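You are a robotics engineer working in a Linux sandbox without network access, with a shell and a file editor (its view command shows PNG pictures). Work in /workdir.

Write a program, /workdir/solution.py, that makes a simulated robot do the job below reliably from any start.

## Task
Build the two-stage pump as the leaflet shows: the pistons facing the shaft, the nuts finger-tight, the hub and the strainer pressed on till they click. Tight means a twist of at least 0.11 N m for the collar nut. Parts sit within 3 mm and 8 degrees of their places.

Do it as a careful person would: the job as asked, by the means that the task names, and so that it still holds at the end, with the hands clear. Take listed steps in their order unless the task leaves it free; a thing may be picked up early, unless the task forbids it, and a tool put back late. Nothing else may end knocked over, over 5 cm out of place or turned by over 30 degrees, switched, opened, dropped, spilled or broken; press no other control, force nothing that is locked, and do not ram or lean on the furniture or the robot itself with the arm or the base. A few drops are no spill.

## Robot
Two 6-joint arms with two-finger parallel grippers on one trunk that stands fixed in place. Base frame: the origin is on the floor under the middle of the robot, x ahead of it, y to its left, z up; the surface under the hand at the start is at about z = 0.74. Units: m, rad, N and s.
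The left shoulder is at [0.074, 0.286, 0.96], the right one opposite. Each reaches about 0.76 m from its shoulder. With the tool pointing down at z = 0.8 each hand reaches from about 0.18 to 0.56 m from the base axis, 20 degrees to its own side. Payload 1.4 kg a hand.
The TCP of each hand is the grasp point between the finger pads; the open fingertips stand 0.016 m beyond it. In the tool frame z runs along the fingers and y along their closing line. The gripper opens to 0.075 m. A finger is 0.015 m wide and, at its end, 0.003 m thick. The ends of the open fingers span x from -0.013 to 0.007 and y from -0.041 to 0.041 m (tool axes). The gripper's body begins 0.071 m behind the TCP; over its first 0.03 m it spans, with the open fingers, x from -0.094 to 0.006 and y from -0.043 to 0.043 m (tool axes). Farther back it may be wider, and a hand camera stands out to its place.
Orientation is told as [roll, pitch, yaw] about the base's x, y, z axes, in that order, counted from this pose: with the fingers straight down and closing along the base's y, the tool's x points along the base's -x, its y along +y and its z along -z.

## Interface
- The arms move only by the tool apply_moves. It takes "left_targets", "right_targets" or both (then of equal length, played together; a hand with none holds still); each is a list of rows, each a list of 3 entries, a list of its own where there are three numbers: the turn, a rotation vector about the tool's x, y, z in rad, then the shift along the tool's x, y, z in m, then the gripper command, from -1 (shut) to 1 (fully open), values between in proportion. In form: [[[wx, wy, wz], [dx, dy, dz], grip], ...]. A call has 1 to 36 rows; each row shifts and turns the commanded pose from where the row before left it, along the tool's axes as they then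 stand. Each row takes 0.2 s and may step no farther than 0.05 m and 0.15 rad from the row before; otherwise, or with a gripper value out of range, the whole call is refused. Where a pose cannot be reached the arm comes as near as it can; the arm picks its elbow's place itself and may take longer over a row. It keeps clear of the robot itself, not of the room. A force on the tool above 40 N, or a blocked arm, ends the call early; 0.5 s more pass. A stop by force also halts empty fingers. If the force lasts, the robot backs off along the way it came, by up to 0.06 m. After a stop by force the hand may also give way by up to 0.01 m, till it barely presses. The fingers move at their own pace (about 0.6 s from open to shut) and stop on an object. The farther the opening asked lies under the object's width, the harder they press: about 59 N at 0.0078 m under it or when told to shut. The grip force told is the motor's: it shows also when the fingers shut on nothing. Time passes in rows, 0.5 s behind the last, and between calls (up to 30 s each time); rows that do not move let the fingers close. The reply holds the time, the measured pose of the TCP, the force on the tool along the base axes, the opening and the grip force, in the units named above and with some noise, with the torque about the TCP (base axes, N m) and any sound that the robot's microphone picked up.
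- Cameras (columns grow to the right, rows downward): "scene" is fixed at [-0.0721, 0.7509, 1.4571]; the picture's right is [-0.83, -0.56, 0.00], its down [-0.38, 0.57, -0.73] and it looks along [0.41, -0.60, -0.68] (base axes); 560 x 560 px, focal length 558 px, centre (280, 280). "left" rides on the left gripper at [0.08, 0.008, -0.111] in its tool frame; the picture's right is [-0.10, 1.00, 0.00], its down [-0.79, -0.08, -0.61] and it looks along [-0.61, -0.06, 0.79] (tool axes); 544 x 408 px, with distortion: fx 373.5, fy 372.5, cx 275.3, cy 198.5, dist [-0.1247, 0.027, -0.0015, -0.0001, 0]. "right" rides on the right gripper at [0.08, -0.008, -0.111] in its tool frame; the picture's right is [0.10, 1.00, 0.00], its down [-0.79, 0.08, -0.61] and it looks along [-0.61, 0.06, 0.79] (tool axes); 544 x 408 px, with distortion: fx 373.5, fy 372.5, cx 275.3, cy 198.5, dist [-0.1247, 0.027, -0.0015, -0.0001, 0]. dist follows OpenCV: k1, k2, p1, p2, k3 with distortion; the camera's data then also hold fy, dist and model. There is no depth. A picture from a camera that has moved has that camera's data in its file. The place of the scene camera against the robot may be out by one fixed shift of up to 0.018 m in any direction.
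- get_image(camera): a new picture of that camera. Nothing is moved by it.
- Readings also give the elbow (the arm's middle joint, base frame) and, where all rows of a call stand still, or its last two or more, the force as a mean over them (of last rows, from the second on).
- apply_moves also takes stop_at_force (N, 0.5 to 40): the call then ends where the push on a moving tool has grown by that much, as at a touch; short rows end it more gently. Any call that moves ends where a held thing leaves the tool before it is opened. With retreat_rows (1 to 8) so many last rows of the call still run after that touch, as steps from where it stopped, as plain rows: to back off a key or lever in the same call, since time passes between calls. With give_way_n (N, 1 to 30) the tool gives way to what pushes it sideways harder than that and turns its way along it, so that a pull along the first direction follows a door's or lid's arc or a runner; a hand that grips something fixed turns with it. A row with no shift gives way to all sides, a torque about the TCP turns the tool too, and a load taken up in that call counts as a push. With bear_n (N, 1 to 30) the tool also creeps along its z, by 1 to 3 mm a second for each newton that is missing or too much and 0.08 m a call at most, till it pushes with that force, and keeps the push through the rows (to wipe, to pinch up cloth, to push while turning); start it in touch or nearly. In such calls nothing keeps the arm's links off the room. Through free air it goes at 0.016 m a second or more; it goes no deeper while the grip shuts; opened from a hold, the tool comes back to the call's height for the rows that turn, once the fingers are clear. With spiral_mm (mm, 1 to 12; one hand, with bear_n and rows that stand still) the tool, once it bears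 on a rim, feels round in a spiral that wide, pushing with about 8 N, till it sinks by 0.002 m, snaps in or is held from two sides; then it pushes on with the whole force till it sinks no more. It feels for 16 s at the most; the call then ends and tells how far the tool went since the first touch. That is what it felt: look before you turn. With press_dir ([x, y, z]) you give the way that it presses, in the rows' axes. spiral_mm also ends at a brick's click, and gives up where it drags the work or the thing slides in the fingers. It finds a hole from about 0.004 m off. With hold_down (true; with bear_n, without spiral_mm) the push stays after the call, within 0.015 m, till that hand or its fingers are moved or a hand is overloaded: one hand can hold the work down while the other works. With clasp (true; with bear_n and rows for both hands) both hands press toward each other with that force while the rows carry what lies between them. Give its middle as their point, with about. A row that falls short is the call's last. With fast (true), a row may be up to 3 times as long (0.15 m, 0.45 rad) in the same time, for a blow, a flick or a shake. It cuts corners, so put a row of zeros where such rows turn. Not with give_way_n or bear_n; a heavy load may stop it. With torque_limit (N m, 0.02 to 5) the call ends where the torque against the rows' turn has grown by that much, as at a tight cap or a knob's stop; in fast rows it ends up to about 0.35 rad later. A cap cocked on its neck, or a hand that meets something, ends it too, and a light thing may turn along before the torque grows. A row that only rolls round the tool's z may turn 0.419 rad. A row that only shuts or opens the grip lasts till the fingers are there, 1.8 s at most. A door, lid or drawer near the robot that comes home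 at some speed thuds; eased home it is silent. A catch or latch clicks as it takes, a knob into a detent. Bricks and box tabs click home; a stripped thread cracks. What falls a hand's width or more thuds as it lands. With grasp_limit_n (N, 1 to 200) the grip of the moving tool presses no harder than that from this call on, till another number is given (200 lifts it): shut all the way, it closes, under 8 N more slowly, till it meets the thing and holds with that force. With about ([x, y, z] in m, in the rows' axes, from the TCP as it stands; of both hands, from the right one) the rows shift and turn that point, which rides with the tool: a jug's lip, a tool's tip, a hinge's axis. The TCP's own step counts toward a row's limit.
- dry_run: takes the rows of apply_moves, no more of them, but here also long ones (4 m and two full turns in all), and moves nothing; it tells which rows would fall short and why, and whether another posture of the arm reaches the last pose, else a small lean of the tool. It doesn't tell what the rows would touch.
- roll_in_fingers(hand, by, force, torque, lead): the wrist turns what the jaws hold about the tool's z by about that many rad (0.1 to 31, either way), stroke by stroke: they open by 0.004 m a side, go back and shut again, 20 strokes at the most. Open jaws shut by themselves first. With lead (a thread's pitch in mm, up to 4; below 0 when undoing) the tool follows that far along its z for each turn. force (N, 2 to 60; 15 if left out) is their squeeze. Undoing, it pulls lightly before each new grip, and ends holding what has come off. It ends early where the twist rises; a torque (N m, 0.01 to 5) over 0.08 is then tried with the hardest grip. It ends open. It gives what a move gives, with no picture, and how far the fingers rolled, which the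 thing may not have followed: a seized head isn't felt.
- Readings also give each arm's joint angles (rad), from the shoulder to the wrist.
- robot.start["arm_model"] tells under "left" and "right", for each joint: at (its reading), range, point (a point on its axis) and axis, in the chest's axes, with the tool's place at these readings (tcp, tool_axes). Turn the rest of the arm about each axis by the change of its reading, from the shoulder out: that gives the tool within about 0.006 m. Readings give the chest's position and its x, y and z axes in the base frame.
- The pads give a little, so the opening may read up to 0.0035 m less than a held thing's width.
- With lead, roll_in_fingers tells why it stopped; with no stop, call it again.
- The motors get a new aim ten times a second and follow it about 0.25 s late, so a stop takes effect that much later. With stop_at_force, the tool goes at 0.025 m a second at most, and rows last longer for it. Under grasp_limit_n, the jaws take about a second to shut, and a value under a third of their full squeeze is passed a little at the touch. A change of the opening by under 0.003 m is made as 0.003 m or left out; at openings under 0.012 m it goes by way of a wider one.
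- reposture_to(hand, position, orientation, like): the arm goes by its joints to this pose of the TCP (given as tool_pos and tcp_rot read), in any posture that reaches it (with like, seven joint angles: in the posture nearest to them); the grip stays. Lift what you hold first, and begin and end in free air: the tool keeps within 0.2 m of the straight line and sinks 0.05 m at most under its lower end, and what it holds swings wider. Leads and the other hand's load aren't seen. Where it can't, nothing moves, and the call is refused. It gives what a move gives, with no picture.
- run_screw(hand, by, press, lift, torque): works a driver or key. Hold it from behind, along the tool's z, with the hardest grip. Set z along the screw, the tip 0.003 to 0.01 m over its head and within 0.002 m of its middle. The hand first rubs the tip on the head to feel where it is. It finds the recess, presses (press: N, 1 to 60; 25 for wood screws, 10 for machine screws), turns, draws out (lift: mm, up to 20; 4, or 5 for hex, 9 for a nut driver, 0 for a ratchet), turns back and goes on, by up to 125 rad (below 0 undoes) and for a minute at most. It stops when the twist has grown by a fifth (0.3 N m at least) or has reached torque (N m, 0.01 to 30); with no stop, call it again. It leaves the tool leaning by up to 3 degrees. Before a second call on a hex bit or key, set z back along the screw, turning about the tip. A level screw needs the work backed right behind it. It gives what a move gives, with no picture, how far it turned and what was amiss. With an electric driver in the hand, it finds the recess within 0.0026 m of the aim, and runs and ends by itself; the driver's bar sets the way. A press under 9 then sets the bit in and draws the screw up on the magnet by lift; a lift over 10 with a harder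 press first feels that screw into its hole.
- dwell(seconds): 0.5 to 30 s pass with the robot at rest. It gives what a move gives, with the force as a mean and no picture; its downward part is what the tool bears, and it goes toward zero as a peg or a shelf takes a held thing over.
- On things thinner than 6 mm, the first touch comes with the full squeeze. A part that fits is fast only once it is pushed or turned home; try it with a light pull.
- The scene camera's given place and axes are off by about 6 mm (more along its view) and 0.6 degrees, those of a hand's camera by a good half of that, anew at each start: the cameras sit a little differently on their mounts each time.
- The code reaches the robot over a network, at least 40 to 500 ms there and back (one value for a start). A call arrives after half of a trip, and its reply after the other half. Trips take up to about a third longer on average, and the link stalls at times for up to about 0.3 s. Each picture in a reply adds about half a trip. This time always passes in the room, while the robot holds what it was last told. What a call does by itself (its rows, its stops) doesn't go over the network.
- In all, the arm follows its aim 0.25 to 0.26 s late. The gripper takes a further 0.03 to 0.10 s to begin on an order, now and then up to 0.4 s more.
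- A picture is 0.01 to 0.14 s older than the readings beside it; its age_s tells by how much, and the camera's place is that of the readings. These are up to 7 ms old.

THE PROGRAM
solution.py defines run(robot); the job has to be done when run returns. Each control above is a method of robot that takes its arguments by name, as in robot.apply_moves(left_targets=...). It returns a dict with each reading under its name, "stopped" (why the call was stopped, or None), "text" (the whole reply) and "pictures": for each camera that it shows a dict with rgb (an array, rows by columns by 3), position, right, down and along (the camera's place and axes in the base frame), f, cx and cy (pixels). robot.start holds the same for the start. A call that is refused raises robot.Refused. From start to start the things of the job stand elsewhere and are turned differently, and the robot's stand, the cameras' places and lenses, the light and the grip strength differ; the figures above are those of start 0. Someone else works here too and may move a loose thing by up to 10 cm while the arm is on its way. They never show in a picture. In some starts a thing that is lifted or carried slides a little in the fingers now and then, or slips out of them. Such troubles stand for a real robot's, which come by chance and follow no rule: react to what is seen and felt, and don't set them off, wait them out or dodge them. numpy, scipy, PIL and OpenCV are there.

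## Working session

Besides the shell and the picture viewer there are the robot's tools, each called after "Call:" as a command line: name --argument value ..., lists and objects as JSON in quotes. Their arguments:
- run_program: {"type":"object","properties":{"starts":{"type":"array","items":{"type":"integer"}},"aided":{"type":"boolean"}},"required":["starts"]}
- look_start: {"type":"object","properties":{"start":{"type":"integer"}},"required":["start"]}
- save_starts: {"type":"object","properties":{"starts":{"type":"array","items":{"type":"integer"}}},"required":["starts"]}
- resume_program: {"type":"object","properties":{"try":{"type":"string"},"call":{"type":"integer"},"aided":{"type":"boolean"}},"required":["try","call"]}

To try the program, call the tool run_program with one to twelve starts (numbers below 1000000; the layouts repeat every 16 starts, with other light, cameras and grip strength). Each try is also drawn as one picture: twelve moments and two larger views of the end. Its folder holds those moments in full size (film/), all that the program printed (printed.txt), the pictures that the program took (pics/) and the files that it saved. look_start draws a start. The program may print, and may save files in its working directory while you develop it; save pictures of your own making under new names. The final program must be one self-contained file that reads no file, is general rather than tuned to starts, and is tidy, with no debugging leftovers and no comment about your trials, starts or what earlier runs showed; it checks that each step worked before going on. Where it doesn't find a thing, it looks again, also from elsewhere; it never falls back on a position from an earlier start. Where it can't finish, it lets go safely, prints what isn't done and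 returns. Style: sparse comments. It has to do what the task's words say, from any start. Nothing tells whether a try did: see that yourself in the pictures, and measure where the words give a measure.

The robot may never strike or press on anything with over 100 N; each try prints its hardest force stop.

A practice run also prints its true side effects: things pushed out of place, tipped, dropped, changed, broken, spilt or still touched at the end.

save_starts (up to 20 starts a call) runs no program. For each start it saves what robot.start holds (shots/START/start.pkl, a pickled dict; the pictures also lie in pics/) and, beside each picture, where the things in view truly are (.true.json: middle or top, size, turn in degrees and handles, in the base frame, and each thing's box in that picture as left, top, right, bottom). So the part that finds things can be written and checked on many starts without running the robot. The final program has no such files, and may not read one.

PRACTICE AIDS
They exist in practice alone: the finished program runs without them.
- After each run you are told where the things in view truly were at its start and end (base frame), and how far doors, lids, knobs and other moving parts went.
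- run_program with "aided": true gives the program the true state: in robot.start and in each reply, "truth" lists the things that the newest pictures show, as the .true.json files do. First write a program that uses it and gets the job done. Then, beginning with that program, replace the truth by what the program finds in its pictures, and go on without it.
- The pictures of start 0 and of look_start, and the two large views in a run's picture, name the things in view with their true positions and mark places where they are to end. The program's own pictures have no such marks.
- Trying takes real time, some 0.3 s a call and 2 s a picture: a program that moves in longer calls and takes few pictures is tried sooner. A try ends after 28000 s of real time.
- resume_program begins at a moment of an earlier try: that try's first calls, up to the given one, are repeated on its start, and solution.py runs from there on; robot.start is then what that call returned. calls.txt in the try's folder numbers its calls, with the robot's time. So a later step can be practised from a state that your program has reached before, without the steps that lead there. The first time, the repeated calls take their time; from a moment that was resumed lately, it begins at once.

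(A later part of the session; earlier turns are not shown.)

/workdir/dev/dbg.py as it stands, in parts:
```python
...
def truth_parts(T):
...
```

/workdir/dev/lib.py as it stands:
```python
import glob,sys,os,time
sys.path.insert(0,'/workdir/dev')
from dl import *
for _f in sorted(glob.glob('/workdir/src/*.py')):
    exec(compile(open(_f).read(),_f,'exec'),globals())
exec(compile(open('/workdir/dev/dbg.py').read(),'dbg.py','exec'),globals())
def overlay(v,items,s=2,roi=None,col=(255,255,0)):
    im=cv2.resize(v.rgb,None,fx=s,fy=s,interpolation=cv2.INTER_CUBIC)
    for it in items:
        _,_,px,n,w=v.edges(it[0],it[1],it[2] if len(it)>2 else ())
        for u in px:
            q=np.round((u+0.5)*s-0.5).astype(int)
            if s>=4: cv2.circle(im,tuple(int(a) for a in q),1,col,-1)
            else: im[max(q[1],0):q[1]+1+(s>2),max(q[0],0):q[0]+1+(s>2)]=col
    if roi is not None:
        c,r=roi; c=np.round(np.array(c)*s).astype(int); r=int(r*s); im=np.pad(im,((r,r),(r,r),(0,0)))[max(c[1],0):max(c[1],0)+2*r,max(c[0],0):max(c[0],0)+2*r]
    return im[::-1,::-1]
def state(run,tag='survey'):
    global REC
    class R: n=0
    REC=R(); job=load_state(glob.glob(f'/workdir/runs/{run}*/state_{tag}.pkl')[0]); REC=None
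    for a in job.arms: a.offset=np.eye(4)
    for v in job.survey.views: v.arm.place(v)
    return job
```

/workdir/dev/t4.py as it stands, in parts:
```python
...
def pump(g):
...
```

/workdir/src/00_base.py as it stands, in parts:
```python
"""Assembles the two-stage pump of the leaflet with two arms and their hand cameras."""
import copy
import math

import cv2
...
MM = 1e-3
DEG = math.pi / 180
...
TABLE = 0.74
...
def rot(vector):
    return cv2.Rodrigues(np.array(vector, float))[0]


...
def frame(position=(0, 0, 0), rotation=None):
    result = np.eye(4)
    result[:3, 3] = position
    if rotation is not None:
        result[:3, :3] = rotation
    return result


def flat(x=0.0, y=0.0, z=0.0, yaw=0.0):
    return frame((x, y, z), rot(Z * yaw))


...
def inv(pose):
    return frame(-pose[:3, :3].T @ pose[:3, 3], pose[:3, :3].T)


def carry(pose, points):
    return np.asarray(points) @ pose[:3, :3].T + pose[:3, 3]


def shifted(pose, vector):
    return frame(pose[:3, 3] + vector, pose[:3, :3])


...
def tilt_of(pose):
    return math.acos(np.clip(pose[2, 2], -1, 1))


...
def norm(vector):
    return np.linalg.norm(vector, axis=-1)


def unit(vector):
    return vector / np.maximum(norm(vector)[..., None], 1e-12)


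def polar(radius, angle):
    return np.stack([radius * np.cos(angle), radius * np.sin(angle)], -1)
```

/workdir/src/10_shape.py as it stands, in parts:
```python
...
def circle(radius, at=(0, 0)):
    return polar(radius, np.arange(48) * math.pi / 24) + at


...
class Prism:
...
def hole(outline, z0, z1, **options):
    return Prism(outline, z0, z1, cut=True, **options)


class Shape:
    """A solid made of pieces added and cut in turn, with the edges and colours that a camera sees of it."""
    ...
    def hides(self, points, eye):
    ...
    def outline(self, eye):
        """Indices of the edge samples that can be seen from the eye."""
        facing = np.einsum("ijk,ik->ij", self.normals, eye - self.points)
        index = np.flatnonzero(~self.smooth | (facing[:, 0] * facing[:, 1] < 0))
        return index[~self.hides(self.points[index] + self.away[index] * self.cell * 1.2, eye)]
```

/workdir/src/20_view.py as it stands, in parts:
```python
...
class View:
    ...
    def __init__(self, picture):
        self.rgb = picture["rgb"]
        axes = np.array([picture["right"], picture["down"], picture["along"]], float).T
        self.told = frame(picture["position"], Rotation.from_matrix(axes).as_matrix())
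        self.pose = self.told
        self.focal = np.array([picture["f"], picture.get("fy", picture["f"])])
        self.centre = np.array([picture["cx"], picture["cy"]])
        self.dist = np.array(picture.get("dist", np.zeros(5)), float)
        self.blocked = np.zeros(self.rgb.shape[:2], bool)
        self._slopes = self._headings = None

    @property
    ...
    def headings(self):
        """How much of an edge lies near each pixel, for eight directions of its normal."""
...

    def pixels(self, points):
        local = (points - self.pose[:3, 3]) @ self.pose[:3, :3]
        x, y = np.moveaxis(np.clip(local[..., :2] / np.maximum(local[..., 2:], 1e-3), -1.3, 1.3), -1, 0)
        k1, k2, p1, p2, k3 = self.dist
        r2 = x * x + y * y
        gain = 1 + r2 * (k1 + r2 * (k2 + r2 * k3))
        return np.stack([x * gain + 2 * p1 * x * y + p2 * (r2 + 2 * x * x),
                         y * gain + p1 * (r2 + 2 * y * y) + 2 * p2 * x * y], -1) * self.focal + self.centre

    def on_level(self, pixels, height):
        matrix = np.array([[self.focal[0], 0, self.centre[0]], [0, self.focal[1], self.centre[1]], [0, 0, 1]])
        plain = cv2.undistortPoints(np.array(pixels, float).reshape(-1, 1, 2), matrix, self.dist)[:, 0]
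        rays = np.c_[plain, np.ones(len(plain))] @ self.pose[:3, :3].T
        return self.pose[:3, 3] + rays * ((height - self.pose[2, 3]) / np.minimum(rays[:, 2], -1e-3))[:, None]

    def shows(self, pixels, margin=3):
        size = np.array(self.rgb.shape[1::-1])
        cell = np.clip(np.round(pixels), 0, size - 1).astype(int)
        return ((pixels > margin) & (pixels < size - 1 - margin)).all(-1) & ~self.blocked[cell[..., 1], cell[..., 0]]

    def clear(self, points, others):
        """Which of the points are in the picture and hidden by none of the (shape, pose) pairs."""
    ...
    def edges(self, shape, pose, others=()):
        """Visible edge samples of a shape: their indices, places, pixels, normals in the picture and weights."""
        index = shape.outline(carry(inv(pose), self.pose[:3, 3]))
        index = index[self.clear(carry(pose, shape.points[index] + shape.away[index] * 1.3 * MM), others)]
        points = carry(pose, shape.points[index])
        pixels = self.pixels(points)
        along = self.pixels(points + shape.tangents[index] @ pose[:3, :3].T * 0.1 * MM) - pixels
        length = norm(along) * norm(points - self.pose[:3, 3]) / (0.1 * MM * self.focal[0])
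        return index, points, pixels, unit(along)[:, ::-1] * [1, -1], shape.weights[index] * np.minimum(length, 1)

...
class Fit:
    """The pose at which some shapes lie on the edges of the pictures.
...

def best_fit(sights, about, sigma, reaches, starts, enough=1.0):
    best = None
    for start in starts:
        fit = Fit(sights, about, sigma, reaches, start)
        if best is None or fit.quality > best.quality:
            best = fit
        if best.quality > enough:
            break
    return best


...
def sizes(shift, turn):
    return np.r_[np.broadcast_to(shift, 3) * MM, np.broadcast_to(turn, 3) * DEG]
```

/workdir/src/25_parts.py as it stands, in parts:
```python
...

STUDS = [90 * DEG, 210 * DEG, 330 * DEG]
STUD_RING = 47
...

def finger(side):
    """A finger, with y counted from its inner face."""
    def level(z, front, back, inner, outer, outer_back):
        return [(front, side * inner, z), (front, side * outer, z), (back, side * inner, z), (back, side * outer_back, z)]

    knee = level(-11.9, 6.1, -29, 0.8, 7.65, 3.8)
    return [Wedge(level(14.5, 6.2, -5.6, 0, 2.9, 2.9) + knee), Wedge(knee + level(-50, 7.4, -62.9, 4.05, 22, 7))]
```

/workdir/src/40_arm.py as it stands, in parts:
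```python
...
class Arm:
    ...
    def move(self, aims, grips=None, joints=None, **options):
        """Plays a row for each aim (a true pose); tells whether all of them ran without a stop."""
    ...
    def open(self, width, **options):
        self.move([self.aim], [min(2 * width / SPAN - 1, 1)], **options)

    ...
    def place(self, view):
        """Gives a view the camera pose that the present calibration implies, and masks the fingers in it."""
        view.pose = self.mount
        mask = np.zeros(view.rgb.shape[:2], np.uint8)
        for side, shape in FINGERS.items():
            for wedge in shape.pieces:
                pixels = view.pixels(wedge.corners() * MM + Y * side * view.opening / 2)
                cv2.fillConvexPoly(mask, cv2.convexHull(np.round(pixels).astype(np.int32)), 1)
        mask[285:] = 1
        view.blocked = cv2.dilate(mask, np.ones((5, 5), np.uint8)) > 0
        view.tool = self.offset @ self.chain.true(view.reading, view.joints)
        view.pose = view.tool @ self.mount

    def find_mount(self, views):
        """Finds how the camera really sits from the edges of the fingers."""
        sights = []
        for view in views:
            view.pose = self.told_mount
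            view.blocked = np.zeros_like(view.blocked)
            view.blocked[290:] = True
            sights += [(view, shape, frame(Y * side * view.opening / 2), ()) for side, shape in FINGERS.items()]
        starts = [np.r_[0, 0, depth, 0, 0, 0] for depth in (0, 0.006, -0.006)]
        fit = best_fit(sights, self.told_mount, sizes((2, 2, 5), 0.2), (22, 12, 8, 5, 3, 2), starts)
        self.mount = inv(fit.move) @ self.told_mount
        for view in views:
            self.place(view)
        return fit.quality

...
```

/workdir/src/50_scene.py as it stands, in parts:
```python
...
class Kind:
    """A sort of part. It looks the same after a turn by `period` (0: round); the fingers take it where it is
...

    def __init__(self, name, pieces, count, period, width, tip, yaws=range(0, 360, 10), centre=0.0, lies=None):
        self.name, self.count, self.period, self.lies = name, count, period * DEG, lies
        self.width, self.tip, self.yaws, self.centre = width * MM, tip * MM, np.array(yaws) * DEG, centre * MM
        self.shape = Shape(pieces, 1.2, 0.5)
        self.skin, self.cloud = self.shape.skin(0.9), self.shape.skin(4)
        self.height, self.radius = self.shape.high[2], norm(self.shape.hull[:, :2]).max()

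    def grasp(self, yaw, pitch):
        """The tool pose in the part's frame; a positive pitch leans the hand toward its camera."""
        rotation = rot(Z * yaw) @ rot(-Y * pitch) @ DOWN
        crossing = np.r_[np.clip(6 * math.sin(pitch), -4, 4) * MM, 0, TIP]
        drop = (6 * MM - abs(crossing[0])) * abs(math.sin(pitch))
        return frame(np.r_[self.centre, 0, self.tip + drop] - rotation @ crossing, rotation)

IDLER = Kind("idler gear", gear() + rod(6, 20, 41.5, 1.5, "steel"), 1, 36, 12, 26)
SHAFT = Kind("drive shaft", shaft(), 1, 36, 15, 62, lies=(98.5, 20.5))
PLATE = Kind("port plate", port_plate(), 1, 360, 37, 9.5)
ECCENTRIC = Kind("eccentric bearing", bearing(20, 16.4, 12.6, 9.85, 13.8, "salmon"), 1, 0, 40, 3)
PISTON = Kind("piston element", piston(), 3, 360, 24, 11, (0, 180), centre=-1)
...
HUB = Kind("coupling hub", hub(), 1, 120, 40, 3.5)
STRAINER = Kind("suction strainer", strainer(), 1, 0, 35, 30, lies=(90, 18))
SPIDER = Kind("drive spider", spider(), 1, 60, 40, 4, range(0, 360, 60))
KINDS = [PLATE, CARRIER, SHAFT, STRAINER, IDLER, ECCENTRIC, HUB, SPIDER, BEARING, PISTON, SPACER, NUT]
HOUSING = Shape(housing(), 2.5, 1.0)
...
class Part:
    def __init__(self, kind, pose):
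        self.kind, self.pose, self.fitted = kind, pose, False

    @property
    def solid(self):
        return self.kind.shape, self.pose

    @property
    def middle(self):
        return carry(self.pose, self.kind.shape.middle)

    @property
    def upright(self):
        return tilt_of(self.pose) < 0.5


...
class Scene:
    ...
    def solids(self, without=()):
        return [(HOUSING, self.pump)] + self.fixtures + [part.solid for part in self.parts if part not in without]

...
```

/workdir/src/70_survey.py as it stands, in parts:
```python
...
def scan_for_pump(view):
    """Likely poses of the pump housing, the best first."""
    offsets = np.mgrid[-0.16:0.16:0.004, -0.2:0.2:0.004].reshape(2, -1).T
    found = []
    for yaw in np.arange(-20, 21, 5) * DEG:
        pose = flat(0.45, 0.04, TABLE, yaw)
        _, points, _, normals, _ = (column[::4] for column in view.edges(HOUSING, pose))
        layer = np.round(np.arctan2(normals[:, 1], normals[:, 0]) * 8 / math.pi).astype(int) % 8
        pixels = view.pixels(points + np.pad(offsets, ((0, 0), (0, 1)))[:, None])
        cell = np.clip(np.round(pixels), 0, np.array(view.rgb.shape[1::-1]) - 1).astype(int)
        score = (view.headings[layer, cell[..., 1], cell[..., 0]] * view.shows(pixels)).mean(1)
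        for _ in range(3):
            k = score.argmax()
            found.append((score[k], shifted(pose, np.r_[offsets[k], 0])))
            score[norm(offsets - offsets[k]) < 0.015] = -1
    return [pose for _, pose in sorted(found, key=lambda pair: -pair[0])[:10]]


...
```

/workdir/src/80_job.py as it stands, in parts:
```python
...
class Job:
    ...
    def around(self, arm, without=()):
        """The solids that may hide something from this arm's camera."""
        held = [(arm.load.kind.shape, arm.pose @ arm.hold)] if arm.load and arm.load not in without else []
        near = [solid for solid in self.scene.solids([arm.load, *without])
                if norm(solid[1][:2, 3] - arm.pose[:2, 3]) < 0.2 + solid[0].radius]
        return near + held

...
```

View /workdir/tmp/v.png

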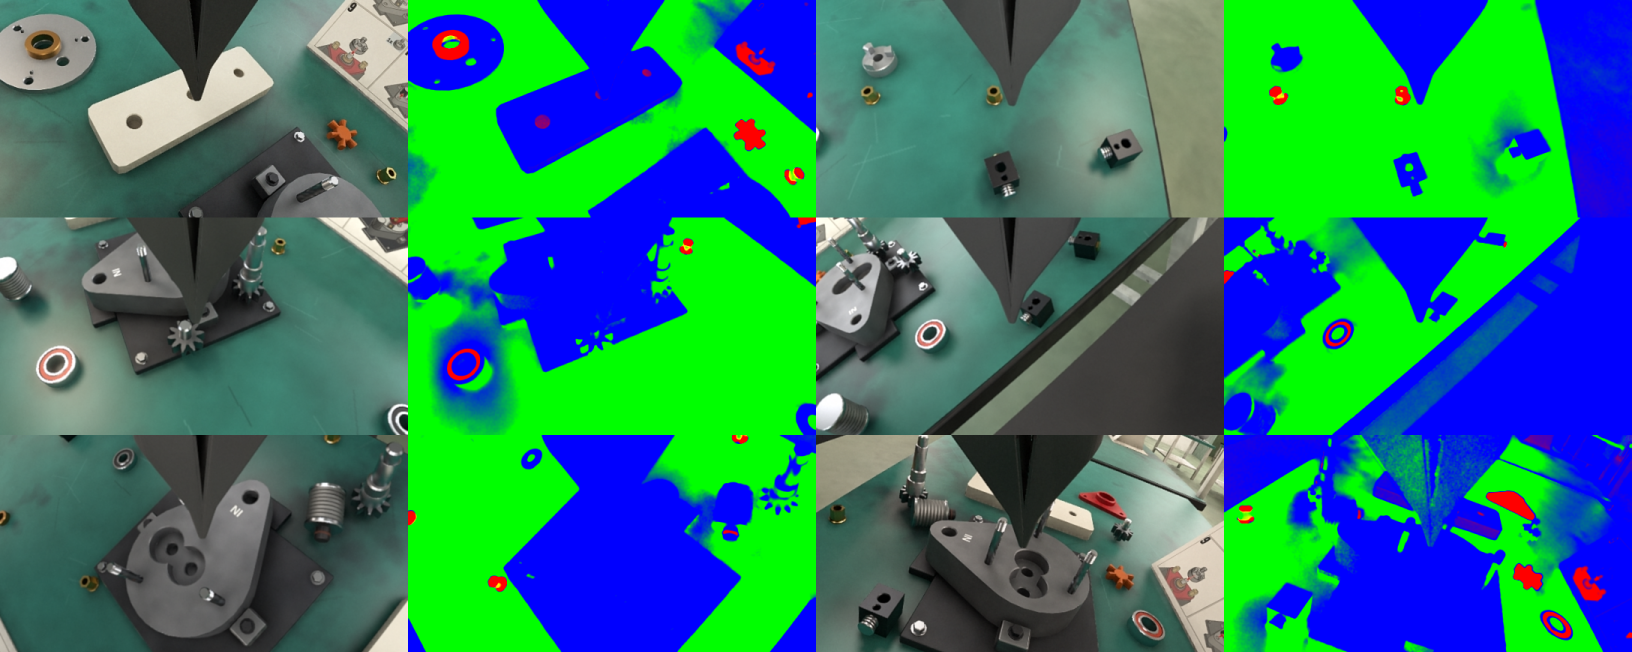

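```bash
cd /workdir; python - <<'E'
import re
s=open('src/25_parts.py').read()
for c in ('brass','red','orange'): s=s.replace('"%s"'%c,'WARM')
for c in ('steel','dark'): s=s.replace('"%s"'%c,'GREY')
s=s.replace('STUDS = [90','WARM, GREY = 8, 9\nSTUDS = [90')
s=s.replace('''def finger(side):''','''def gear_board():
    corners = [circle(8, (x, y)) for x in (-97, 97) for y in (-27, 27)]
    return [Prism(around(*corners), 0, 20, GREY, rims=(0.5, 1))] + [hole(circle(6.3, (x, 0)), 0, 20, rims=(0, 1))
                                                                    for x in (-70, 0, 70)]


def finger(side):''')
open('src/25_parts.py','w').write(s)
s=open('src/50_scene.py').read()
s=s.replace('"salmon"','WARM').replace('"brass"','WARM').replace('"dark"','GREY').replace('"steel"','GREY')
s=s.replace('''centre=0.0, lies=None):
        self.name, self.count, self.period, self.lies = name, count, period * DEG, lies''','''centre=0.0, tilts=(), step=1.2):
        self.name, self.count, self.period = name, count, period * DEG''')
s=s.replace("self.shape = Shape(pieces, 1.2, 0.5)","self.shape = Shape(pieces, step, step / 2.4)")
s=s.replace('''norm(self.shape.hull[:, :2]).max()
''','''norm(self.shape.hull[:, :2]).max()
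        self.rests = [self.rest(tilt * DEG) for tilt in (0, *tilts)]

    def rest(self, tilt):
        """The pose on level ground with the middle over the origin."""
        pose = frame(rotation=rot(Y * tilt)) @ frame(-self.shape.middle)
        return shifted(pose, -Z * carry(pose, self.shape.hull)[:, 2].min())
''')
s=s.replace("lies=(98.5, 20.5)","tilts=[98]").replace("lies=(90, 18)","tilts=[90]")
s=s.replace('''KINDS = [PLATE''','''BOARD = Kind("gear board", gear_board(), 1, 180, 70, 5, step=2.5)
KINDS = [BOARD, PLATE''')
open('src/50_scene.py','w').write(s)
s=open('src/20_view.py').read()
s=s.replace('''        self._slopes = self._headings = None
''','''        self._slopes = None

    def shrunk(self, scale):
        small = copy.copy(self)
        small.rgb = cv2.resize(self.rgb, None, fx=scale, fy=scale, interpolation=cv2.INTER_AREA)
        small.blocked = cv2.resize(self.blocked.astype(np.uint8), small.rgb.shape[1::-1]) > 0
        small.focal, small.centre, small._slopes = self.focal * scale, (self.centre + 0.5) * scale - 0.5, None
        return small
''')
a=s.index("    @property\n    def headings"); b=s.index("    def pixels")
s=s[:a]+'''    def tints(self):
        """How warm, how grey and how like the green mat each pixel is."""
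        red, green, blue = np.moveaxis(cv2.GaussianBlur(self.rgb.astype(np.float32), (0, 0), 0.7), 2, 0)
        total = red + green + blue + 40
        warm, mat = np.clip(((red - blue) / total - 0.06) / 0.07, 0, 1), np.clip(((green - red) / total - 0.02) / 0.05, 0, 1)
        return warm, 1 - np.maximum(warm, mat), mat

    def layers(self):
        """How much of an edge lies near each pixel, for eight directions of its normal; then WARM and GREY."""
        gx, gy = self.slopes
        xx, xy, yy = (cv2.transform(product, np.full((1, 3), 1 / 3)) for product in (gx * gx, gx * gy, gy * gy))
        edges = []
        for cos, sin in polar(1.0, np.arange(8) * math.pi / 8).tolist():
            across = xx * cos ** 2 + xy * (2 * cos * sin) + yy * sin ** 2
            edge = cv2.dilate((across / (xx + yy + 1e-6)) ** 3 * across / (across + 36), np.ones((3, 3)))
            edges.append(cv2.GaussianBlur(edge, (0, 0), 0.9))
        return np.concatenate([np.array(edges) - 0.5 * np.roll(edges, 4, 0), self.tints()[:2]]) * ~self.blocked

'''+s[b:]
s=s.replace('self.rgb = picture["rgb"]','self.rgb = picture["rgb"][:290]')
s=s.replace('''    def shows(self''','''    def normals(self, points, tangents):
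        """The pixels of edge samples, their normals in the picture and their lengths in pixels to the metre."""
        pixels = self.pixels(points)
        along = (self.pixels(points + tangents * 1e-4) - pixels) * 1e4
        return pixels, unit(along)[..., ::-1] * [1, -1], norm(along)

    def shows(self''')
s=s.replace('''        pixels = self.pixels(points)
        along = self.pixels(points + shape.tangents[index] @ pose[:3, :3].T * 0.1 * MM) - pixels
        length = norm(along) * norm(points - self.pose[:3, 3]) / (0.1 * MM * self.focal[0])
        return index, points, pixels, unit(along)[:, ::-1] * [1, -1], shape.weights[index] * np.minimum(length, 1)''','''        pixels, normals, length = self.normals(points, shape.tangents[index] @ pose[:3, :3].T)
        length = np.minimum(length * norm(points - self.pose[:3, 3]) / self.focal[0], 1)
        return index, points, pixels, normals, shape.weights[index] * length''')
s=s.replace("\n\n\n\n\ndef best_fit","\n\n\ndef layer_of(normals):\n    return np.round(np.arctan2(normals[..., 1], normals[..., 0]) * 8 / math.pi).astype(int) % 8\n\n\ndef best_fit")
open('src/20_view.py','w').write(s)
s=open('src/70_survey.py').read()
s=s.replace("    found = []\n    for yaw in np.arange(-20","    found, layers = [], view.layers()\n    for yaw in np.arange(-20")
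s=s.replace("        layer = np.round(np.arctan2(normals[:, 1], normals[:, 0]) * 8 / math.pi).astype(int) % 8\n","")
s=s.replace("view.headings[layer,","layers[layer_of(normals),")
open('src/70_survey.py','w').write(s)
s=open('src/40_arm.py').read()
s=s.replace("        mask[285:] = 1\n","").replace("            view.blocked[290:] = True\n","")
open('src/40_arm.py','w').write(s)
s=open('src/00_base.py').read().replace('import copy\n','import copy\nimport functools\n'); open('src/00_base.py','w').write(s)
E
cat > src/55_detect.py <<'E'
# ---------------------------------------------------------------- finding parts in a picture

EDGE_SAMPLES, TINT_SAMPLES, TILE = 56, 12, 24
SHIFTS = np.mgrid[-12:13:2, -12:13:2].reshape(2, -1).T


def spaced(weights, count):
    total = np.cumsum(weights)
    return np.searchsorted(total, (np.arange(count) + 0.5) * total[-1] / count)


@functools.cache
def looks(kind, rest, elevation):
    """Poses of a resting part at many turns, with the edges and tints that a camera on the -x side sees of each."""
    shape, pose = kind.shape, kind.rests[rest]
    period = 2 * math.pi if rest else 0 if kind is PLATE else kind.period
    count = int(period * max(shape.radius, 0.02) / (0.009 if kind is BOARD else 0.0055)) + 1
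    rows = []
    for yaw in np.arange(count) * period / count:
        placed = flat(yaw=yaw) @ pose
        middle = carry(placed, shape.middle)
        eye = carry(inv(placed), middle + 0.27 * rot(Y * elevation * DEG) @ -X)
        edges = shape.outline(eye)
        length = norm(np.cross(shape.tangents[edges], unit(eye - shape.points[edges])))
        edges = edges[spaced(shape.weights[edges] ** 2 * length, EDGE_SAMPLES)]
        tints = np.flatnonzero(~shape.hides(shape.spots + shape.spot_normals * 2 * shape.cell, eye))
        tints = tints[spaced(np.ones(len(tints)), TINT_SAMPLES)] if len(tints) else np.zeros(TINT_SAMPLES, int)
        points = carry(placed, np.vstack([shape.points[edges], shape.spots[tints]])) - middle
        rows.append((shifted(placed, -middle), middle[2], points, shape.tangents[edges] @ placed[:3, :3].T,
                     shape.colours[tints]))
    return [np.array(column) for column in zip(*rows)]


def suspects(view, wanted, area):
    """Rough poses, with scores, at which the wanted (kind, rest) pairs match the picture."""
    view = view.shrunk(min(1.0, (view.pose[2, 3] - TABLE) / 0.26))
    layers, eye, border = view.layers(), view.pose[:3, 3], 16
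    busy = cv2.blur(layers[:8].max(0), (3 * TILE, 3 * TILE)) > 0.012
    layers = np.pad(layers.astype(np.float32), ((0, 0), (border, border), (border, border)))
    strides = np.array([1, layers.shape[2]])
    weights = np.r_[np.full(EDGE_SAMPLES, 1 / EDGE_SAMPLES), np.full(TINT_SAMPLES, 0.3 / TINT_SAMPLES)].astype(np.float32)
    tiles = np.mgrid[TILE // 2:busy.shape[1]:TILE, TILE // 2:busy.shape[0]:TILE].reshape(2, -1).T
    tiles = tiles[busy[tiles[:, 1], tiles[:, 0]]]
    spots, found = view.on_level(tiles, TABLE + 0.012), []
    for tile, spot in zip(tiles, spots):
        ray = unit(spot - eye)
        if norm(spot - eye) > 0.43 or not area(spot):
            continue
        bearing = flat(yaw=math.atan2(ray[1], ray[0]))
        sets = [looks(kind, rest, 8 * round(math.asin(-ray[2]) / DEG / 8)) for kind, rest in wanted]
        poses, heights, points, tangents, tints = (np.concatenate(column) for column in zip(*sets))
        heights = heights + TABLE + 0.003
        points = carry(bearing, points) + (eye + ray * ((heights - eye[2]) / ray[2])[:, None])[:, None]
        pixels, normals, _ = view.normals(points[:, :EDGE_SAMPLES], carry(bearing, tangents))
        pixels = np.concatenate([pixels, view.pixels(points[:, EDGE_SAMPLES:])], 1)
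        seen = view.shows(pixels, 0)
        cells = np.round(pixels + border).astype(int) @ strides + np.c_[layer_of(normals), tints] * layers[0].size
        cells = np.where(seen, cells, 0)
        scores = np.einsum("ij,ijk->ik", weights * seen, layers.take(cells[..., None] + SHIFTS @ strides, mode="clip"))
        scores /= np.maximum(seen @ weights / weights.sum(), 0.7)[:, None]
        first = 0
        for (kind, rest), one in zip(wanted, sets):
            own = scores[first:first + len(one[0])]
            k, shift = np.unravel_index(own.argmax(), own.shape)
            if own[k, shift] > 0.45:
                middle = view.on_level(tile + SHIFTS[shift], heights[first + k])[0]
                found.append((own[k, shift], kind, rest, shifted(bearing @ poses[first + k], middle)))
            first += len(own)
    kept = []
    for suspect in sorted(found, key=lambda row: -row[0]):
        score, kind, _, pose = suspect
        near = [other for other in kept if norm(other[3][:3, 3] - pose[:3, 3]) < 0.012]
        if not any(other[1] is kind or other[0] > score + 0.2 for other in near):
            kept.append(suspect)
    return kept
E
cat > dev/t15.py <<'E'
from lib import *
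run=sys.argv[1]; j=state(run); V=j.survey.views
for v in V: v.rgb=v.rgb[:290]; v.arm.place(v)
TP=truth_parts(j.truth)
W=[(k,r) for k in KINDS for r in range(len(k.rests))]
print([(k.name,r,len(looks(k,r,56)[0])) for k,r in W])
S=[]
for i,v in enumerate(V):
    t=time.time(); s=suspects(v,W,lambda p:0.15<p[0]<0.72 and abs(p[1])<.62); S.append(s)
    good=[];bad=[]
    for sc,k,r,p in s:
        m=carry(p,k.shape.middle); d=min([norm((q.middle-m)[:2]) for q in TP if q.kind is k]+[9])
        (good if d<.025 or k is BOARD else bad).append('%s%s %.2f'%(k.name.split()[-1][:4],'L'*r,sc))
    print(i,'%.1fs'%(time.time()-t),good,'|',len(bad),bad[:3])
E
cd dev; python t15.py 013_start7 2>&1 | tail -50 | cut -c1-230 | tr -d "'"
```

```text
[(gear board, 0, 39), (port plate, 0, 1), (bearing carrier, 0, 28), (drive shaft, 0, 7), (drive shaft, 1, 64), (suction strainer, 0, 1), (suction strainer, 1, 42), (idler gear, 0, 4), (eccentric bearing, 0, 1), (
0 4.1s [boar 1.14, bear 1.13, stra 0.95, boar 0.85, boar 0.77, straL 0.68, boar 0.68, boar 0.63, boar 0.61, boar 0.61, straL 0.59, boar 0.57, boar 0.56, boar 0.55, boar 0.54, straL 0.54, boar 0.53
1 5.2s [bear 1.19, elem 0.98, nut 0.94, spid 0.84, gear 0.79, shaf 0.68, spid 0.60, shafL 0.60, boar 0.59, boar 0.57, boar 0.57, boar 0.54, boar 0.54, boar 0.53, boar 0.52, boar 0.52, boar 0.52, 
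2 1.6s [stra 1.00, bear 0.94, nut 0.92, straL 0.74, boar 0.65, shafL 0.64, boar 0.61, boar 0.58, boar 0.58, boar 0.57, boar 0.56, straL 0.56, boar 0.55, boar 0.55, boar 0.55, straL 0.55, boar 0.53
3 4.8s [gear 0.85, stra 0.82, shaf 0.72, boar 0.58, shaf 0.57, straL 0.57, straL 0.57, shafL 0.56, boar 0.55, boar 0.55, boar 0.54, boar 0.54, boar 0.54, boar 0.54, shafL 0.53, boar 0.53, boar 0.52
4 2.3s [bear 1.17, stra 1.02, nut 0.97, straL 0.82, shaf 0.74, spid 0.73, straL 0.71, shafL 0.63, boar 0.62, shafL 0.60, shafL 0.59, stra 0.59, shaf 0.58, boar 0.58, boar 0.55, boar 0.55, straL 0.5
5 1.3s [bear 1.11, nut 0.78, spid 0.76, gear 0.75, boar 0.66, elem 0.62, boar 0.58, gear 0.58, shafL 0.57, boar 0.55, boar 0.55, shafL 0.55, boar 0.54, boar 0.53, boar 0.53, boar 0.52, boar 0.52, 
6 1.3s [boar 1.08, gear 0.95, boar 0.76, boar 0.64, boar 0.62, boar 0.61, boar 0.60, boar 0.59, boar 0.59, boar 0.59, boar 0.58, boar 0.58, boar 0.58, boar 0.57, elem 0.56, boar 0.56, boar 0.55, 
7 2.8s [boar 0.97, nut 0.88, boar 0.84, shaf 0.82, boar 0.80, boar 0.79, boar 0.75, boar 0.64, boar 0.63, boar 0.63, boar 0.62, gear 0.62, shafL 0.59, shafL 0.59, boar 0.59, gear 0.58, boar 0.57, 
8 2.2s [boar 1.02, shaf 0.88, boar 0.82, boar 0.81, spid 0.78, nut 0.78, boar 0.74, boar 0.70, shaf 0.64, boar 0.64, shafL 0.63, shafL 0.62, shafL 0.61, shafL 0.60, boar 0.58, boar 0.55, boar 0.55
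9 2.3s [gear 0.94, boar 0.90, boar 0.77, boar 0.66, shaf 0.65, shafL 0.63, shaf 0.63, shafL 0.62, boar 0.62, shafL 0.60, boar 0.59, gear 0.58, boar 0.58, boar 0.57, boar 0.57, boar 0.57, boar 0.56
10 2.1s [nut 0.89, spid 0.82, gear 0.79, shafL 0.64, elem 0.61, shafL 0.57, boar 0.54, boar 0.54, boar 0.54, boar 0.52, boar 0.52, boar 0.52, boar 0.51, shafL 0.51, gear 0.50, boar 0.50, boar 0.50
11 1.8s [gear 0.92, shaf 0.86, boar 0.75, boar 0.67, shafL 0.60, shafL 0.59, shafL 0.59, boar 0.58, boar 0.58, boar 0.57, boar 0.57, boar 0.57, boar 0.56, boar 0.56, boar 0.55, boar 0.54, boar 0.54
12 2.5s [boar 1.11, gear 0.89, shaf 0.78, boar 0.77, boar 0.70, bear 0.68, boar 0.65, boar 0.63, boar 0.62, shafL 0.61, boar 0.60, shafL 0.60, boar 0.60, boar 0.58, boar 0.56, boar 0.56, shafL 0.56
13 1.8s [bear 1.00, gear 0.77, spid 0.74, boar 0.62, shafL 0.61, shafL 0.60, boar 0.58, boar 0.58, boar 0.55, boar 0.54, boar 0.53, boar 0.53, gear 0.53, boar 0.53, boar 0.53, boar 0.51, boar 0.51
14 2.9s [nut 0.83, spid 0.80, gear 0.78, bear 0.76, boar 0.60, boar 0.58, boar 0.56, shafL 0.55, shafL 0.54, boar 0.54, boar 0.53, boar 0.52, boar 0.52, boar 0.51, boar 0.51, boar 0.50, boar 0.50,
15 2.9s [boar 0.92, gear 0.85, shaf 0.84, spid 0.83, boar 0.70, boar 0.67, shafL 0.67, boar 0.63, boar 0.62, shaf 0.59, shaf 0.59, boar 0.59, boar 0.58, shafL 0.57, boar 0.57, boar 0.56, boar 0.54
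16 1.7s [boar 1.12, gear 1.02, boar 0.91, boar 0.89, boar 0.82, shaf 0.80, boar 0.77, boar 0.71, shafL 0.63, boar 0.61, boar 0.59, boar 0.59, boar 0.59, boar 0.58, nut 0.58, boar 0.58, boar 0.58, 
17 1.4s [stra 1.01, straL 0.90, gear 0.85, shaf 0.81, straL 0.66, boar 0.60, boar 0.59, shafL 0.58, boar 0.56, boar 0.56, shafL 0.56, boar 0.56, boar 0.55, boar 0.54, gear 0.53, boar 0.52, boar 0.5
18 3.5s [bear 1.15, nut 1.04, stra 0.97, spid 0.90, straL 0.80, straL 0.79, boar 0.67, boar 0.67, straL 0.62, boar 0.59, boar 0.58, boar 0.58, boar 0.58, shafL 0.58, straL 0.58, boar 0.57, boar 0.5
19 2.4s [bear 1.16, gear 0.85, spid 0.81, shaf 0.71, shafL 0.70, boar 0.64, shafL 0.63, boar 0.63, boar 0.61, boar 0.60, shaf 0.59, boar 0.58, boar 0.58, boar 0.57, shafL 0.57, boar 0.57, boar 0.56
20 1.5s [bear 1.13, stra 0.89, shaf 0.81, straL 0.78, spid 0.70, shafL 0.61, boar 0.61, nut 0.61, shafL 0.59, boar 0.59, shafL 0.58, boar 0.58, spid 0.57, boar 0.55, boar 0.55, boar 0.54, boar 0.54
21 3.1s [boar 1.05, boar 0.93, nut 0.91, boar 0.87, boar 0.84, shaf 0.83, spid 0.82, boar 0.70, boar 0.70, shafL 0.62, shafL 0.61, boar 0.60, boar 0.58, boar 0.57, spid 0.56, shafL 0.56, boar 0.55
22 3.1s [nut 1.00, plat 0.98, boar 0.90, spid 0.87, boar 0.71, boar 0.62, boar 0.59, boar 0.57, boar 0.54, boar 0.54, boar 0.52, boar 0.51, boar 0.51, boar 0.49, boar 0.48, boar 0.47, boar 0.47, 
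23 2.2s [stra 0.92, plat 0.86, boar 0.58, boar 0.58, boar 0.56, boar 0.56, boar 0.53, boar 0.52, boar 0.52, straL 0.51, boar 0.51, boar 0.51, boar 0.50, boar 0.50, boar 0.50, boar 0.50, boar 0.48,
24 2.0s [carr 1.06, boar 0.99, spid 0.83, boar 0.82, boar 0.82, boar 0.75, boar 0.75, boar 0.67, boar 0.61, boar 0.58, boar 0.57, boar 0.56, boar 0.55, boar 0.55, boar 0.55, boar 0.54, boar 0.54, 
25 2.3s [carr 0.96, plat 0.88, boar 0.74, boar 0.57, boar 0.55, boar 0.46] | 171 [bear 0.99, spac 0.87, spac 0.86]
26 1.7s [boar 0.98, boar 0.82, boar 0.78, boar 0.72, boar 0.66, boar 0.61, boar 0.61, carr 0.60, boar 0.59, boar 0.58, boar 0.55, boar 0.54, boar 0.54, boar 0.51, boar 0.51, boar 0.47, boar 0.46] 
27 1.4s [carr 0.98, boar 0.94, boar 0.69, boar 0.64, carr 0.60, boar 0.58, boar 0.55, boar 0.54, boar 0.50, carr 0.50, boar 0.48, boar 0.45] | 86 [spac 0.83, spac 0.78, spac 0.77]
28 1.1s [carr 1.05, boar 0.54, boar 0.53, boar 0.53, boar 0.51, boar 0.50, carr 0.50, boar 0.50, boar 0.48, boar 0.47, boar 0.46, boar 0.46] | 68 [bear 0.86, spac 0.77, nut 0.75]
29 1.9s [plat 0.91, boar 0.73, boar 0.72, boar 0.72, boar 0.68, boar 0.66, boar 0.66, boar 0.65, boar 0.65, boar 0.64, boar 0.63, boar 0.63, boar 0.60, boar 0.59, boar 0.59, boar 0.59, boar 0.58, 
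30 2.2s [plat 0.91, boar 0.66, boar 0.65, boar 0.64, boar 0.64, boar 0.61, boar 0.61, boar 0.61, boar 0.59, boar 0.59, boar 0.56, boar 0.56, boar 0.55, boar 0.54, boar 0.54, boar 0.53, boar 0.53, 
31 1.7s [plat 0.74, boar 0.52, boar 0.49] | 95 [straL 0.91, straL 0.75, elem 0.73]
32 1.2s [boar 0.59, boar 0.57, boar 0.57, boar 0.55, boar 0.53, boar 0.53, boar 0.50, boar 0.49, boar 0.48, boar 0.48, boar 0.46, boar 0.46, boar 0.46, boar 0.45] | 71 [elem 0.69, straL 0.66, elem 
33 2.7s [plat 0.86, boar 0.62, boar 0.62, boar 0.60, boar 0.59, boar 0.59, boar 0.58, boar 0.58, boar 0.58, boar 0.57, boar 0.57, boar 0.57, boar 0.56, boar 0.56, boar 0.56, boar 0.56, boar 0.56, 
34 2.0s [spac 1.10, nut 0.96, boar 0.69, boar 0.66, boar 0.61, boar 0.57, boar 0.56, boar 0.55, boar 0.53, boar 0.53, boar 0.52, boar 0.52, boar 0.52, boar 0.52, elem 0.51, boar 0.51, boar 0.51, 
35 2.3s [spac 1.13, nut 0.96, elem 0.93, elem 0.91, hub 0.84, nut 0.80, boar 0.63, boar 0.63, boar 0.62, boar 0.61, boar 0.60, boar 0.56, boar 0.56, boar 0.56, boar 0.54, boar 0.52, boar 0.49, hu
36 1.6s [spac 1.07, nut 1.02, boar 0.57, hub 0.55, boar 0.55, boar 0.51, nut 0.51, boar 0.50, boar 0.49, boar 0.48, boar 0.47] | 61 [bear 0.65, straL 0.65, stra 0.65]
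37 2.0s [nut 1.04, elem 0.97, nut 0.96, hub 0.89, gear 0.85, boar 0.53, boar 0.50, boar 0.48] | 41 [straL 0.67, straL 0.63, stra 0.61]
38 2.0s [elem 0.99, nut 0.96, nut 0.93, elem 0.89, hub 0.88, boar 0.60, boar 0.55, boar 0.52, boar 0.52, boar 0.50, boar 0.47, boar 0.45, boar 0.45] | 52 [elem 0.62, stra 0.59, straL 0.57]
39 1.9s [spac 1.03, elem 0.97, nut 0.94, gear 0.94, hub 0.83, nut 0.74, boar 0.62, boar 0.60, boar 0.60, boar 0.59, shafL 0.59, boar 0.59, boar 0.58, shafL 0.56, nut 0.49, boar 0.48, boar 0.46, g
40 1.6s [bear 0.91, nut 0.87, gear 0.79, hub 0.77, shaf 0.77, nut 0.76, shafL 0.58, shafL 0.51, boar 0.50, boar 0.50, nut 0.50, boar 0.48, boar 0.48, boar 0.48, shaf 0.47, boar 0.47] | 87 [hub 0.78
41 2.0s [bear 1.20, spac 1.09, nut 1.01, nut 0.94, elem 0.87, hub 0.86] | 29 [stra 0.69, elem 0.64, straL 0.64]
42 2.9s [bear 1.13, nut 0.84, bear 0.81, gear 0.79, shaf 0.79, stra 0.73, straL 0.65, shafL 0.62, straL 0.58, boar 0.57, shafL 0.54, boar 0.53, gear 0.53, boar 0.52, boar 0.52, boar 0.51, straL 0.5
43 2.5s [bear 1.17, nut 0.99, gear 0.90, shaf 0.69, boar 0.65, boar 0.64, boar 0.62, spid 0.61, shafL 0.61, boar 0.60, shafL 0.60, boar 0.59, shaf 0.56, boar 0.55, boar 0.54, boar 0.54, boar 0.54,
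44 1.8s [elem 0.97, elem 0.92, elem 0.91, stra 0.83, straL 0.67, boar 0.62, boar 0.60, boar 0.59, boar 0.56, boar 0.54, boar 0.54, boar 0.54, boar 0.53, boar 0.52, boar 0.51, boar 0.50, gear 0.50,
45 2.1s [bear 1.16, elem 0.94, elem 0.92, stra 0.89, straL 0.73, gear 0.57, boar 0.56, boar 0.54, boar 0.49, boar 0.47, boar 0.46, gear 0.45] | 130 [bear 1.02, bear 0.76, straL 0.76]
46 2.4s [bear 1.15, stra 0.92, elem 0.89, elem 0.81, straL 0.81, boar 0.66, boar 0.64, boar 0.62, boar 0.62, boar 0.61, boar 0.60, boar 0.58, boar 0.57, boar 0.56, boar 0.56, boar 0.56, boar 0.55,
47 2.1s [bear 1.04, plat 1.00, stra 0.90, straL 0.86, boar 0.59, boar 0.59, boar 0.57, boar 0.56, boar 0.56, boar 0.55, boar 0.54, boar 0.54, boar 0.54, boar 0.54, boar 0.54, boar 0.54, boar 0.53,
```

```bash
cd /workdir; python - <<'E'
s=open('src/55_detect.py').read()
s=s.replace('''def suspects(view, wanted, area):
    """Rough poses, with scores, at which the wanted (kind, rest) pairs match the picture."""
    view = view.shrunk(min(1.0, (view.pose[2, 3] - TABLE) / 0.26))
    layers, eye, border = view.layers(), view.pose[:3, 3], 16
    busy = cv2.blur(layers[:8].max(0), (3 * TILE, 3 * TILE)) > 0.012
''','''def unexplained(view, known):
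    """The picture's layers without the edges of the known solids."""
    layers = view.layers()
    marks = np.zeros((8, *layers.shape[1:]), np.uint8)
    for shape, pose in known:
        _, _, pixels, normals, _ = view.edges(shape, pose)
        marks[layer_of(normals), pixels[:, 1].round().astype(int), pixels[:, 0].round().astype(int)] = 1
    marks = np.array([cv2.dilate(mark, np.ones((7, 7))) for mark in marks]) > 0
    marks = marks | np.roll(marks, 1, 0) | np.roll(marks, -1, 0)
    layers[:8][marks] = np.minimum(layers[:8][marks], 0.15)
    layers[8:] -= 1
    return layers


def suspects(view, wanted, known, area):
    """Rough poses, with scores, at which the wanted (kind, rest) pairs match the picture."""
    view = view.shrunk(min(1.0, (view.pose[2, 3] - TABLE) / 0.26))
    layers, eye, border = unexplained(view, known), view.pose[:3, 3], 16
    busy = cv2.blur((layers[:8].max(0) > 0.6).astype(np.float32), (2 * TILE, 2 * TILE)) > 0.05
''')
s=s.replace("own[k, shift] > 0.45","own[k, shift] > 0.38")
s=s.replace("other[0] > score + 0.2","other[0] > score + 0.15")
s+='''

def tint_match(view, tints, kind, pose, others):
    """The share of the part's coloured faces that show their colour."""
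    shape = kind.shape
    spots = shape.spots + shape.spot_normals * 2 * shape.cell
    seen = ~shape.hides(spots, carry(inv(pose), view.pose[:3, 3])) & view.clear(carry(pose, spots), others)
    pixels = view.pixels(carry(pose, shape.spots[seen])).round().astype(int)
    shares = np.array(tints)[shape.colours[seen] - WARM, pixels[:, 1] % tints[0].shape[0], pixels[:, 0] % tints[0].shape[1]]
    return min([(shares[own].sum() + 1) / (own.sum() + 1) for own in shape.colours[seen] == [[WARM], [GREY]]])


def refit(view, kind, pose, others, spread):
    """Fits a resting part whose place is known to about `spread` mm."""
    middle = carry(pose, kind.shape.middle)
    if tilt_of(pose) < 0.5:
        sigma = sizes((spread, spread, 2), (0, 0, 6 if kind.period else 0))
    else:
        sigma = sizes((spread, spread, 3), 4)
    reach = spread * MM * view.focal[0] / norm(middle - view.pose[:3, 3])
    reaches = [reach for reach in (12, 7, 4) if reach < 2.6 * spread * MM * view.focal[0] / norm(middle - view.pose[:3, 3])]
    return Fit([(view, kind.shape, pose, others)], frame(middle), sigma, reaches + [3, 2])
'''
open('src/55_detect.py','w').write(s)
E
cat > dev/t15.py <<'E'
from lib import *
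rows=[]
for run in sys.argv[1:]:
  j=state(run); V=j.survey.views; sc=j.scene
  for v in V: v.rgb=v.rgb[:290]; v.arm.place(v)
  TP=truth_parts(j.truth)
  W=[(k,r) for k in KINDS for r in range(len(k.rests)) if not(r and k is SHAFT)]
  t1=t2=0
  for i,v in enumerate(V):
    if i<22 and i%3: continue
    t=time.time(); f=Fit([(v,HOUSING,sc.pump,())],frame(v.tool[:3,3]),sizes(4,.7),(10,5,3,2))
    if f.quality>.45 and f.count>60: v.pose=inv(f.move)@v.pose
    known=[(HOUSING,sc.pump)]
    s=suspects(v,W,known,lambda p:0.15<p[0]<0.72 and abs(p[1])<.62); t1+=time.time()-t; t=time.time(); tints=v.tints()
    for score,k,r,p in s:
        f=refit(v,k,p,known,2); p=f.move@p
        m=carry(p,k.shape.middle); d,q=min([(norm((q.middle-m)[:2]),q) for q in TP if q.kind is k]+[(9,None)],key=lambda a:a[0])
        ok=d<.025 and q.upright==(r==0) if k is not BOARD else norm(m[:2]-sc.pump[:2,3]-[0,.19])<.03
        near=min((norm((q.middle-m)[:2])-q.kind.radius,q.kind.name) for q in TP)
        rows.append((k.name+'L'*r,ok,score,f.quality,f.count,tint_match(v,tints,k,p,known),run,i,near[1] if near[0]<.01 else 'x%.2f y%.2f'%tuple(m[:2])))
    t2+=time.time()-t; v._slopes=None
  print(run,t1,t2,len(rows))
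pickle.dump(rows,open('../tmp/rows.pkl','wb'))
for n in sorted({r[0] for r in rows}):
    g=np.array([r[2:6] for r in rows if r[0]==n and r[1]]).reshape(-1,4); b=sorted([r for r in rows if r[0]==n and not r[1] and r[5]>.4],key=lambda r:-r[3])
    print(n,len(g),'score',np.percentile(g[:,0],[10,50]) if len(g) else 0,'q',np.percentile(g[:,1],[10,50,90]) if len(g) else 0,'tint',np.percentile(g[:,3],[10,50]) if len(g) else 0,'| bad',len(b),['%.2f/%.2f/%d %s'%(r[2],r[3],r[4],r[8][-10:]) for r in b[:3]])
E
cd dev; python t15.py 013_start7 013_start9 2>&1 | tail -20 | cut -c1-230 | tr -d "'"
```

```text
013_start7 29.52289080619812 4.01989221572876 258
013_start9 22.43393635749817 3.7240588665008545 495
bearing carrier 7 score [0.68 0.74] q [0.64 0.71 0.74] tint [0.99 1.  ] | bad 3 [0.73/0.67/749 ng carrier, 0.72/0.65/720 ng carrier, 0.65/0.62/600 ng carrier]
bronze spacer 9 score [0.74 0.79] q [0.65 0.67 0.7 ] tint [0.83 0.96] | bad 43 [0.71/0.51/125 port plate, 0.56/0.50/139 port plate, 0.59/0.50/124 port plate]
collar nut 40 score [0.46 0.6 ] q [0.51 0.58 0.65] tint [0.41 0.85] | bad 27 [0.47/0.31/116 port plate, 0.44/0.26/119 nze spacer, 0.41/0.26/132 ive spider]
coupling hub 10 score [0.48 0.55] q [0.52 0.58 0.61] tint [0.97 0.99] | bad 1 [0.38/0.32/321 n strainer]
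drive shaft 9 score [0.41 0.44] q [0.4  0.44 0.49] tint [0.84 0.97] | bad 0 []
drive spider 13 score [0.5  0.53] q [0.5  0.51 0.56] tint [1. 1.] | bad 0 []
eccentric bearing 12 score [0.75 0.82] q [0.62 0.69 0.76] tint [0.98 1.  ] | bad 19 [0.42/0.45/106 port plate, 0.75/0.42/312 port plate, 0.77/0.42/323 port plate]
gear board 29 score [0.4  0.57] q [0.5  0.83 0.88] tint [0.86 1.  ] | bad 29 [0.61/0.68/190 0.37 y0.28, 0.58/0.66/189 0.37 y0.28, 0.39/0.65/130 0.42 y0.14]
idler gear 12 score [0.48 0.54] q [0.47 0.54 0.59] tint [0.95 0.98] | bad 1 [0.38/0.37/256 rive shaft]
piston element 27 score [0.51 0.6 ] q [0.52 0.63 0.69] tint [0.89 1.  ] | bad 12 [0.39/0.36/238 n strainer, 0.39/0.34/246 n strainer, 0.43/0.34/145 n strainer]
port plate 10 score [0.57 0.61] q [0.58 0.63 0.65] tint [0.91 0.97] | bad 0 []
shaft bearing 12 score [0.57 0.82] q [0.68 0.75 0.8 ] tint [1. 1.] | bad 17 [0.73/0.53/279 ic bearing, 0.70/0.50/300 ic bearing, 0.38/0.46/253 ic bearing]
suction strainer 9 score [0.56 0.6 ] q [0.47 0.51 0.69] tint [0.88 0.99] | bad 11 [0.71/0.40/271 port plate, 0.52/0.35/308 port plate, 0.46/0.32/293 0.29 y0.03]
suction strainerL 5 score [0.45 0.47] q [0.35 0.38 0.47] tint [0.8  0.97] | bad 118 [0.44/0.48/153 0.18 y0.06, 0.44/0.45/166 .47 y-0.59, 0.39/0.45/119 0.36 y0.04]
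```

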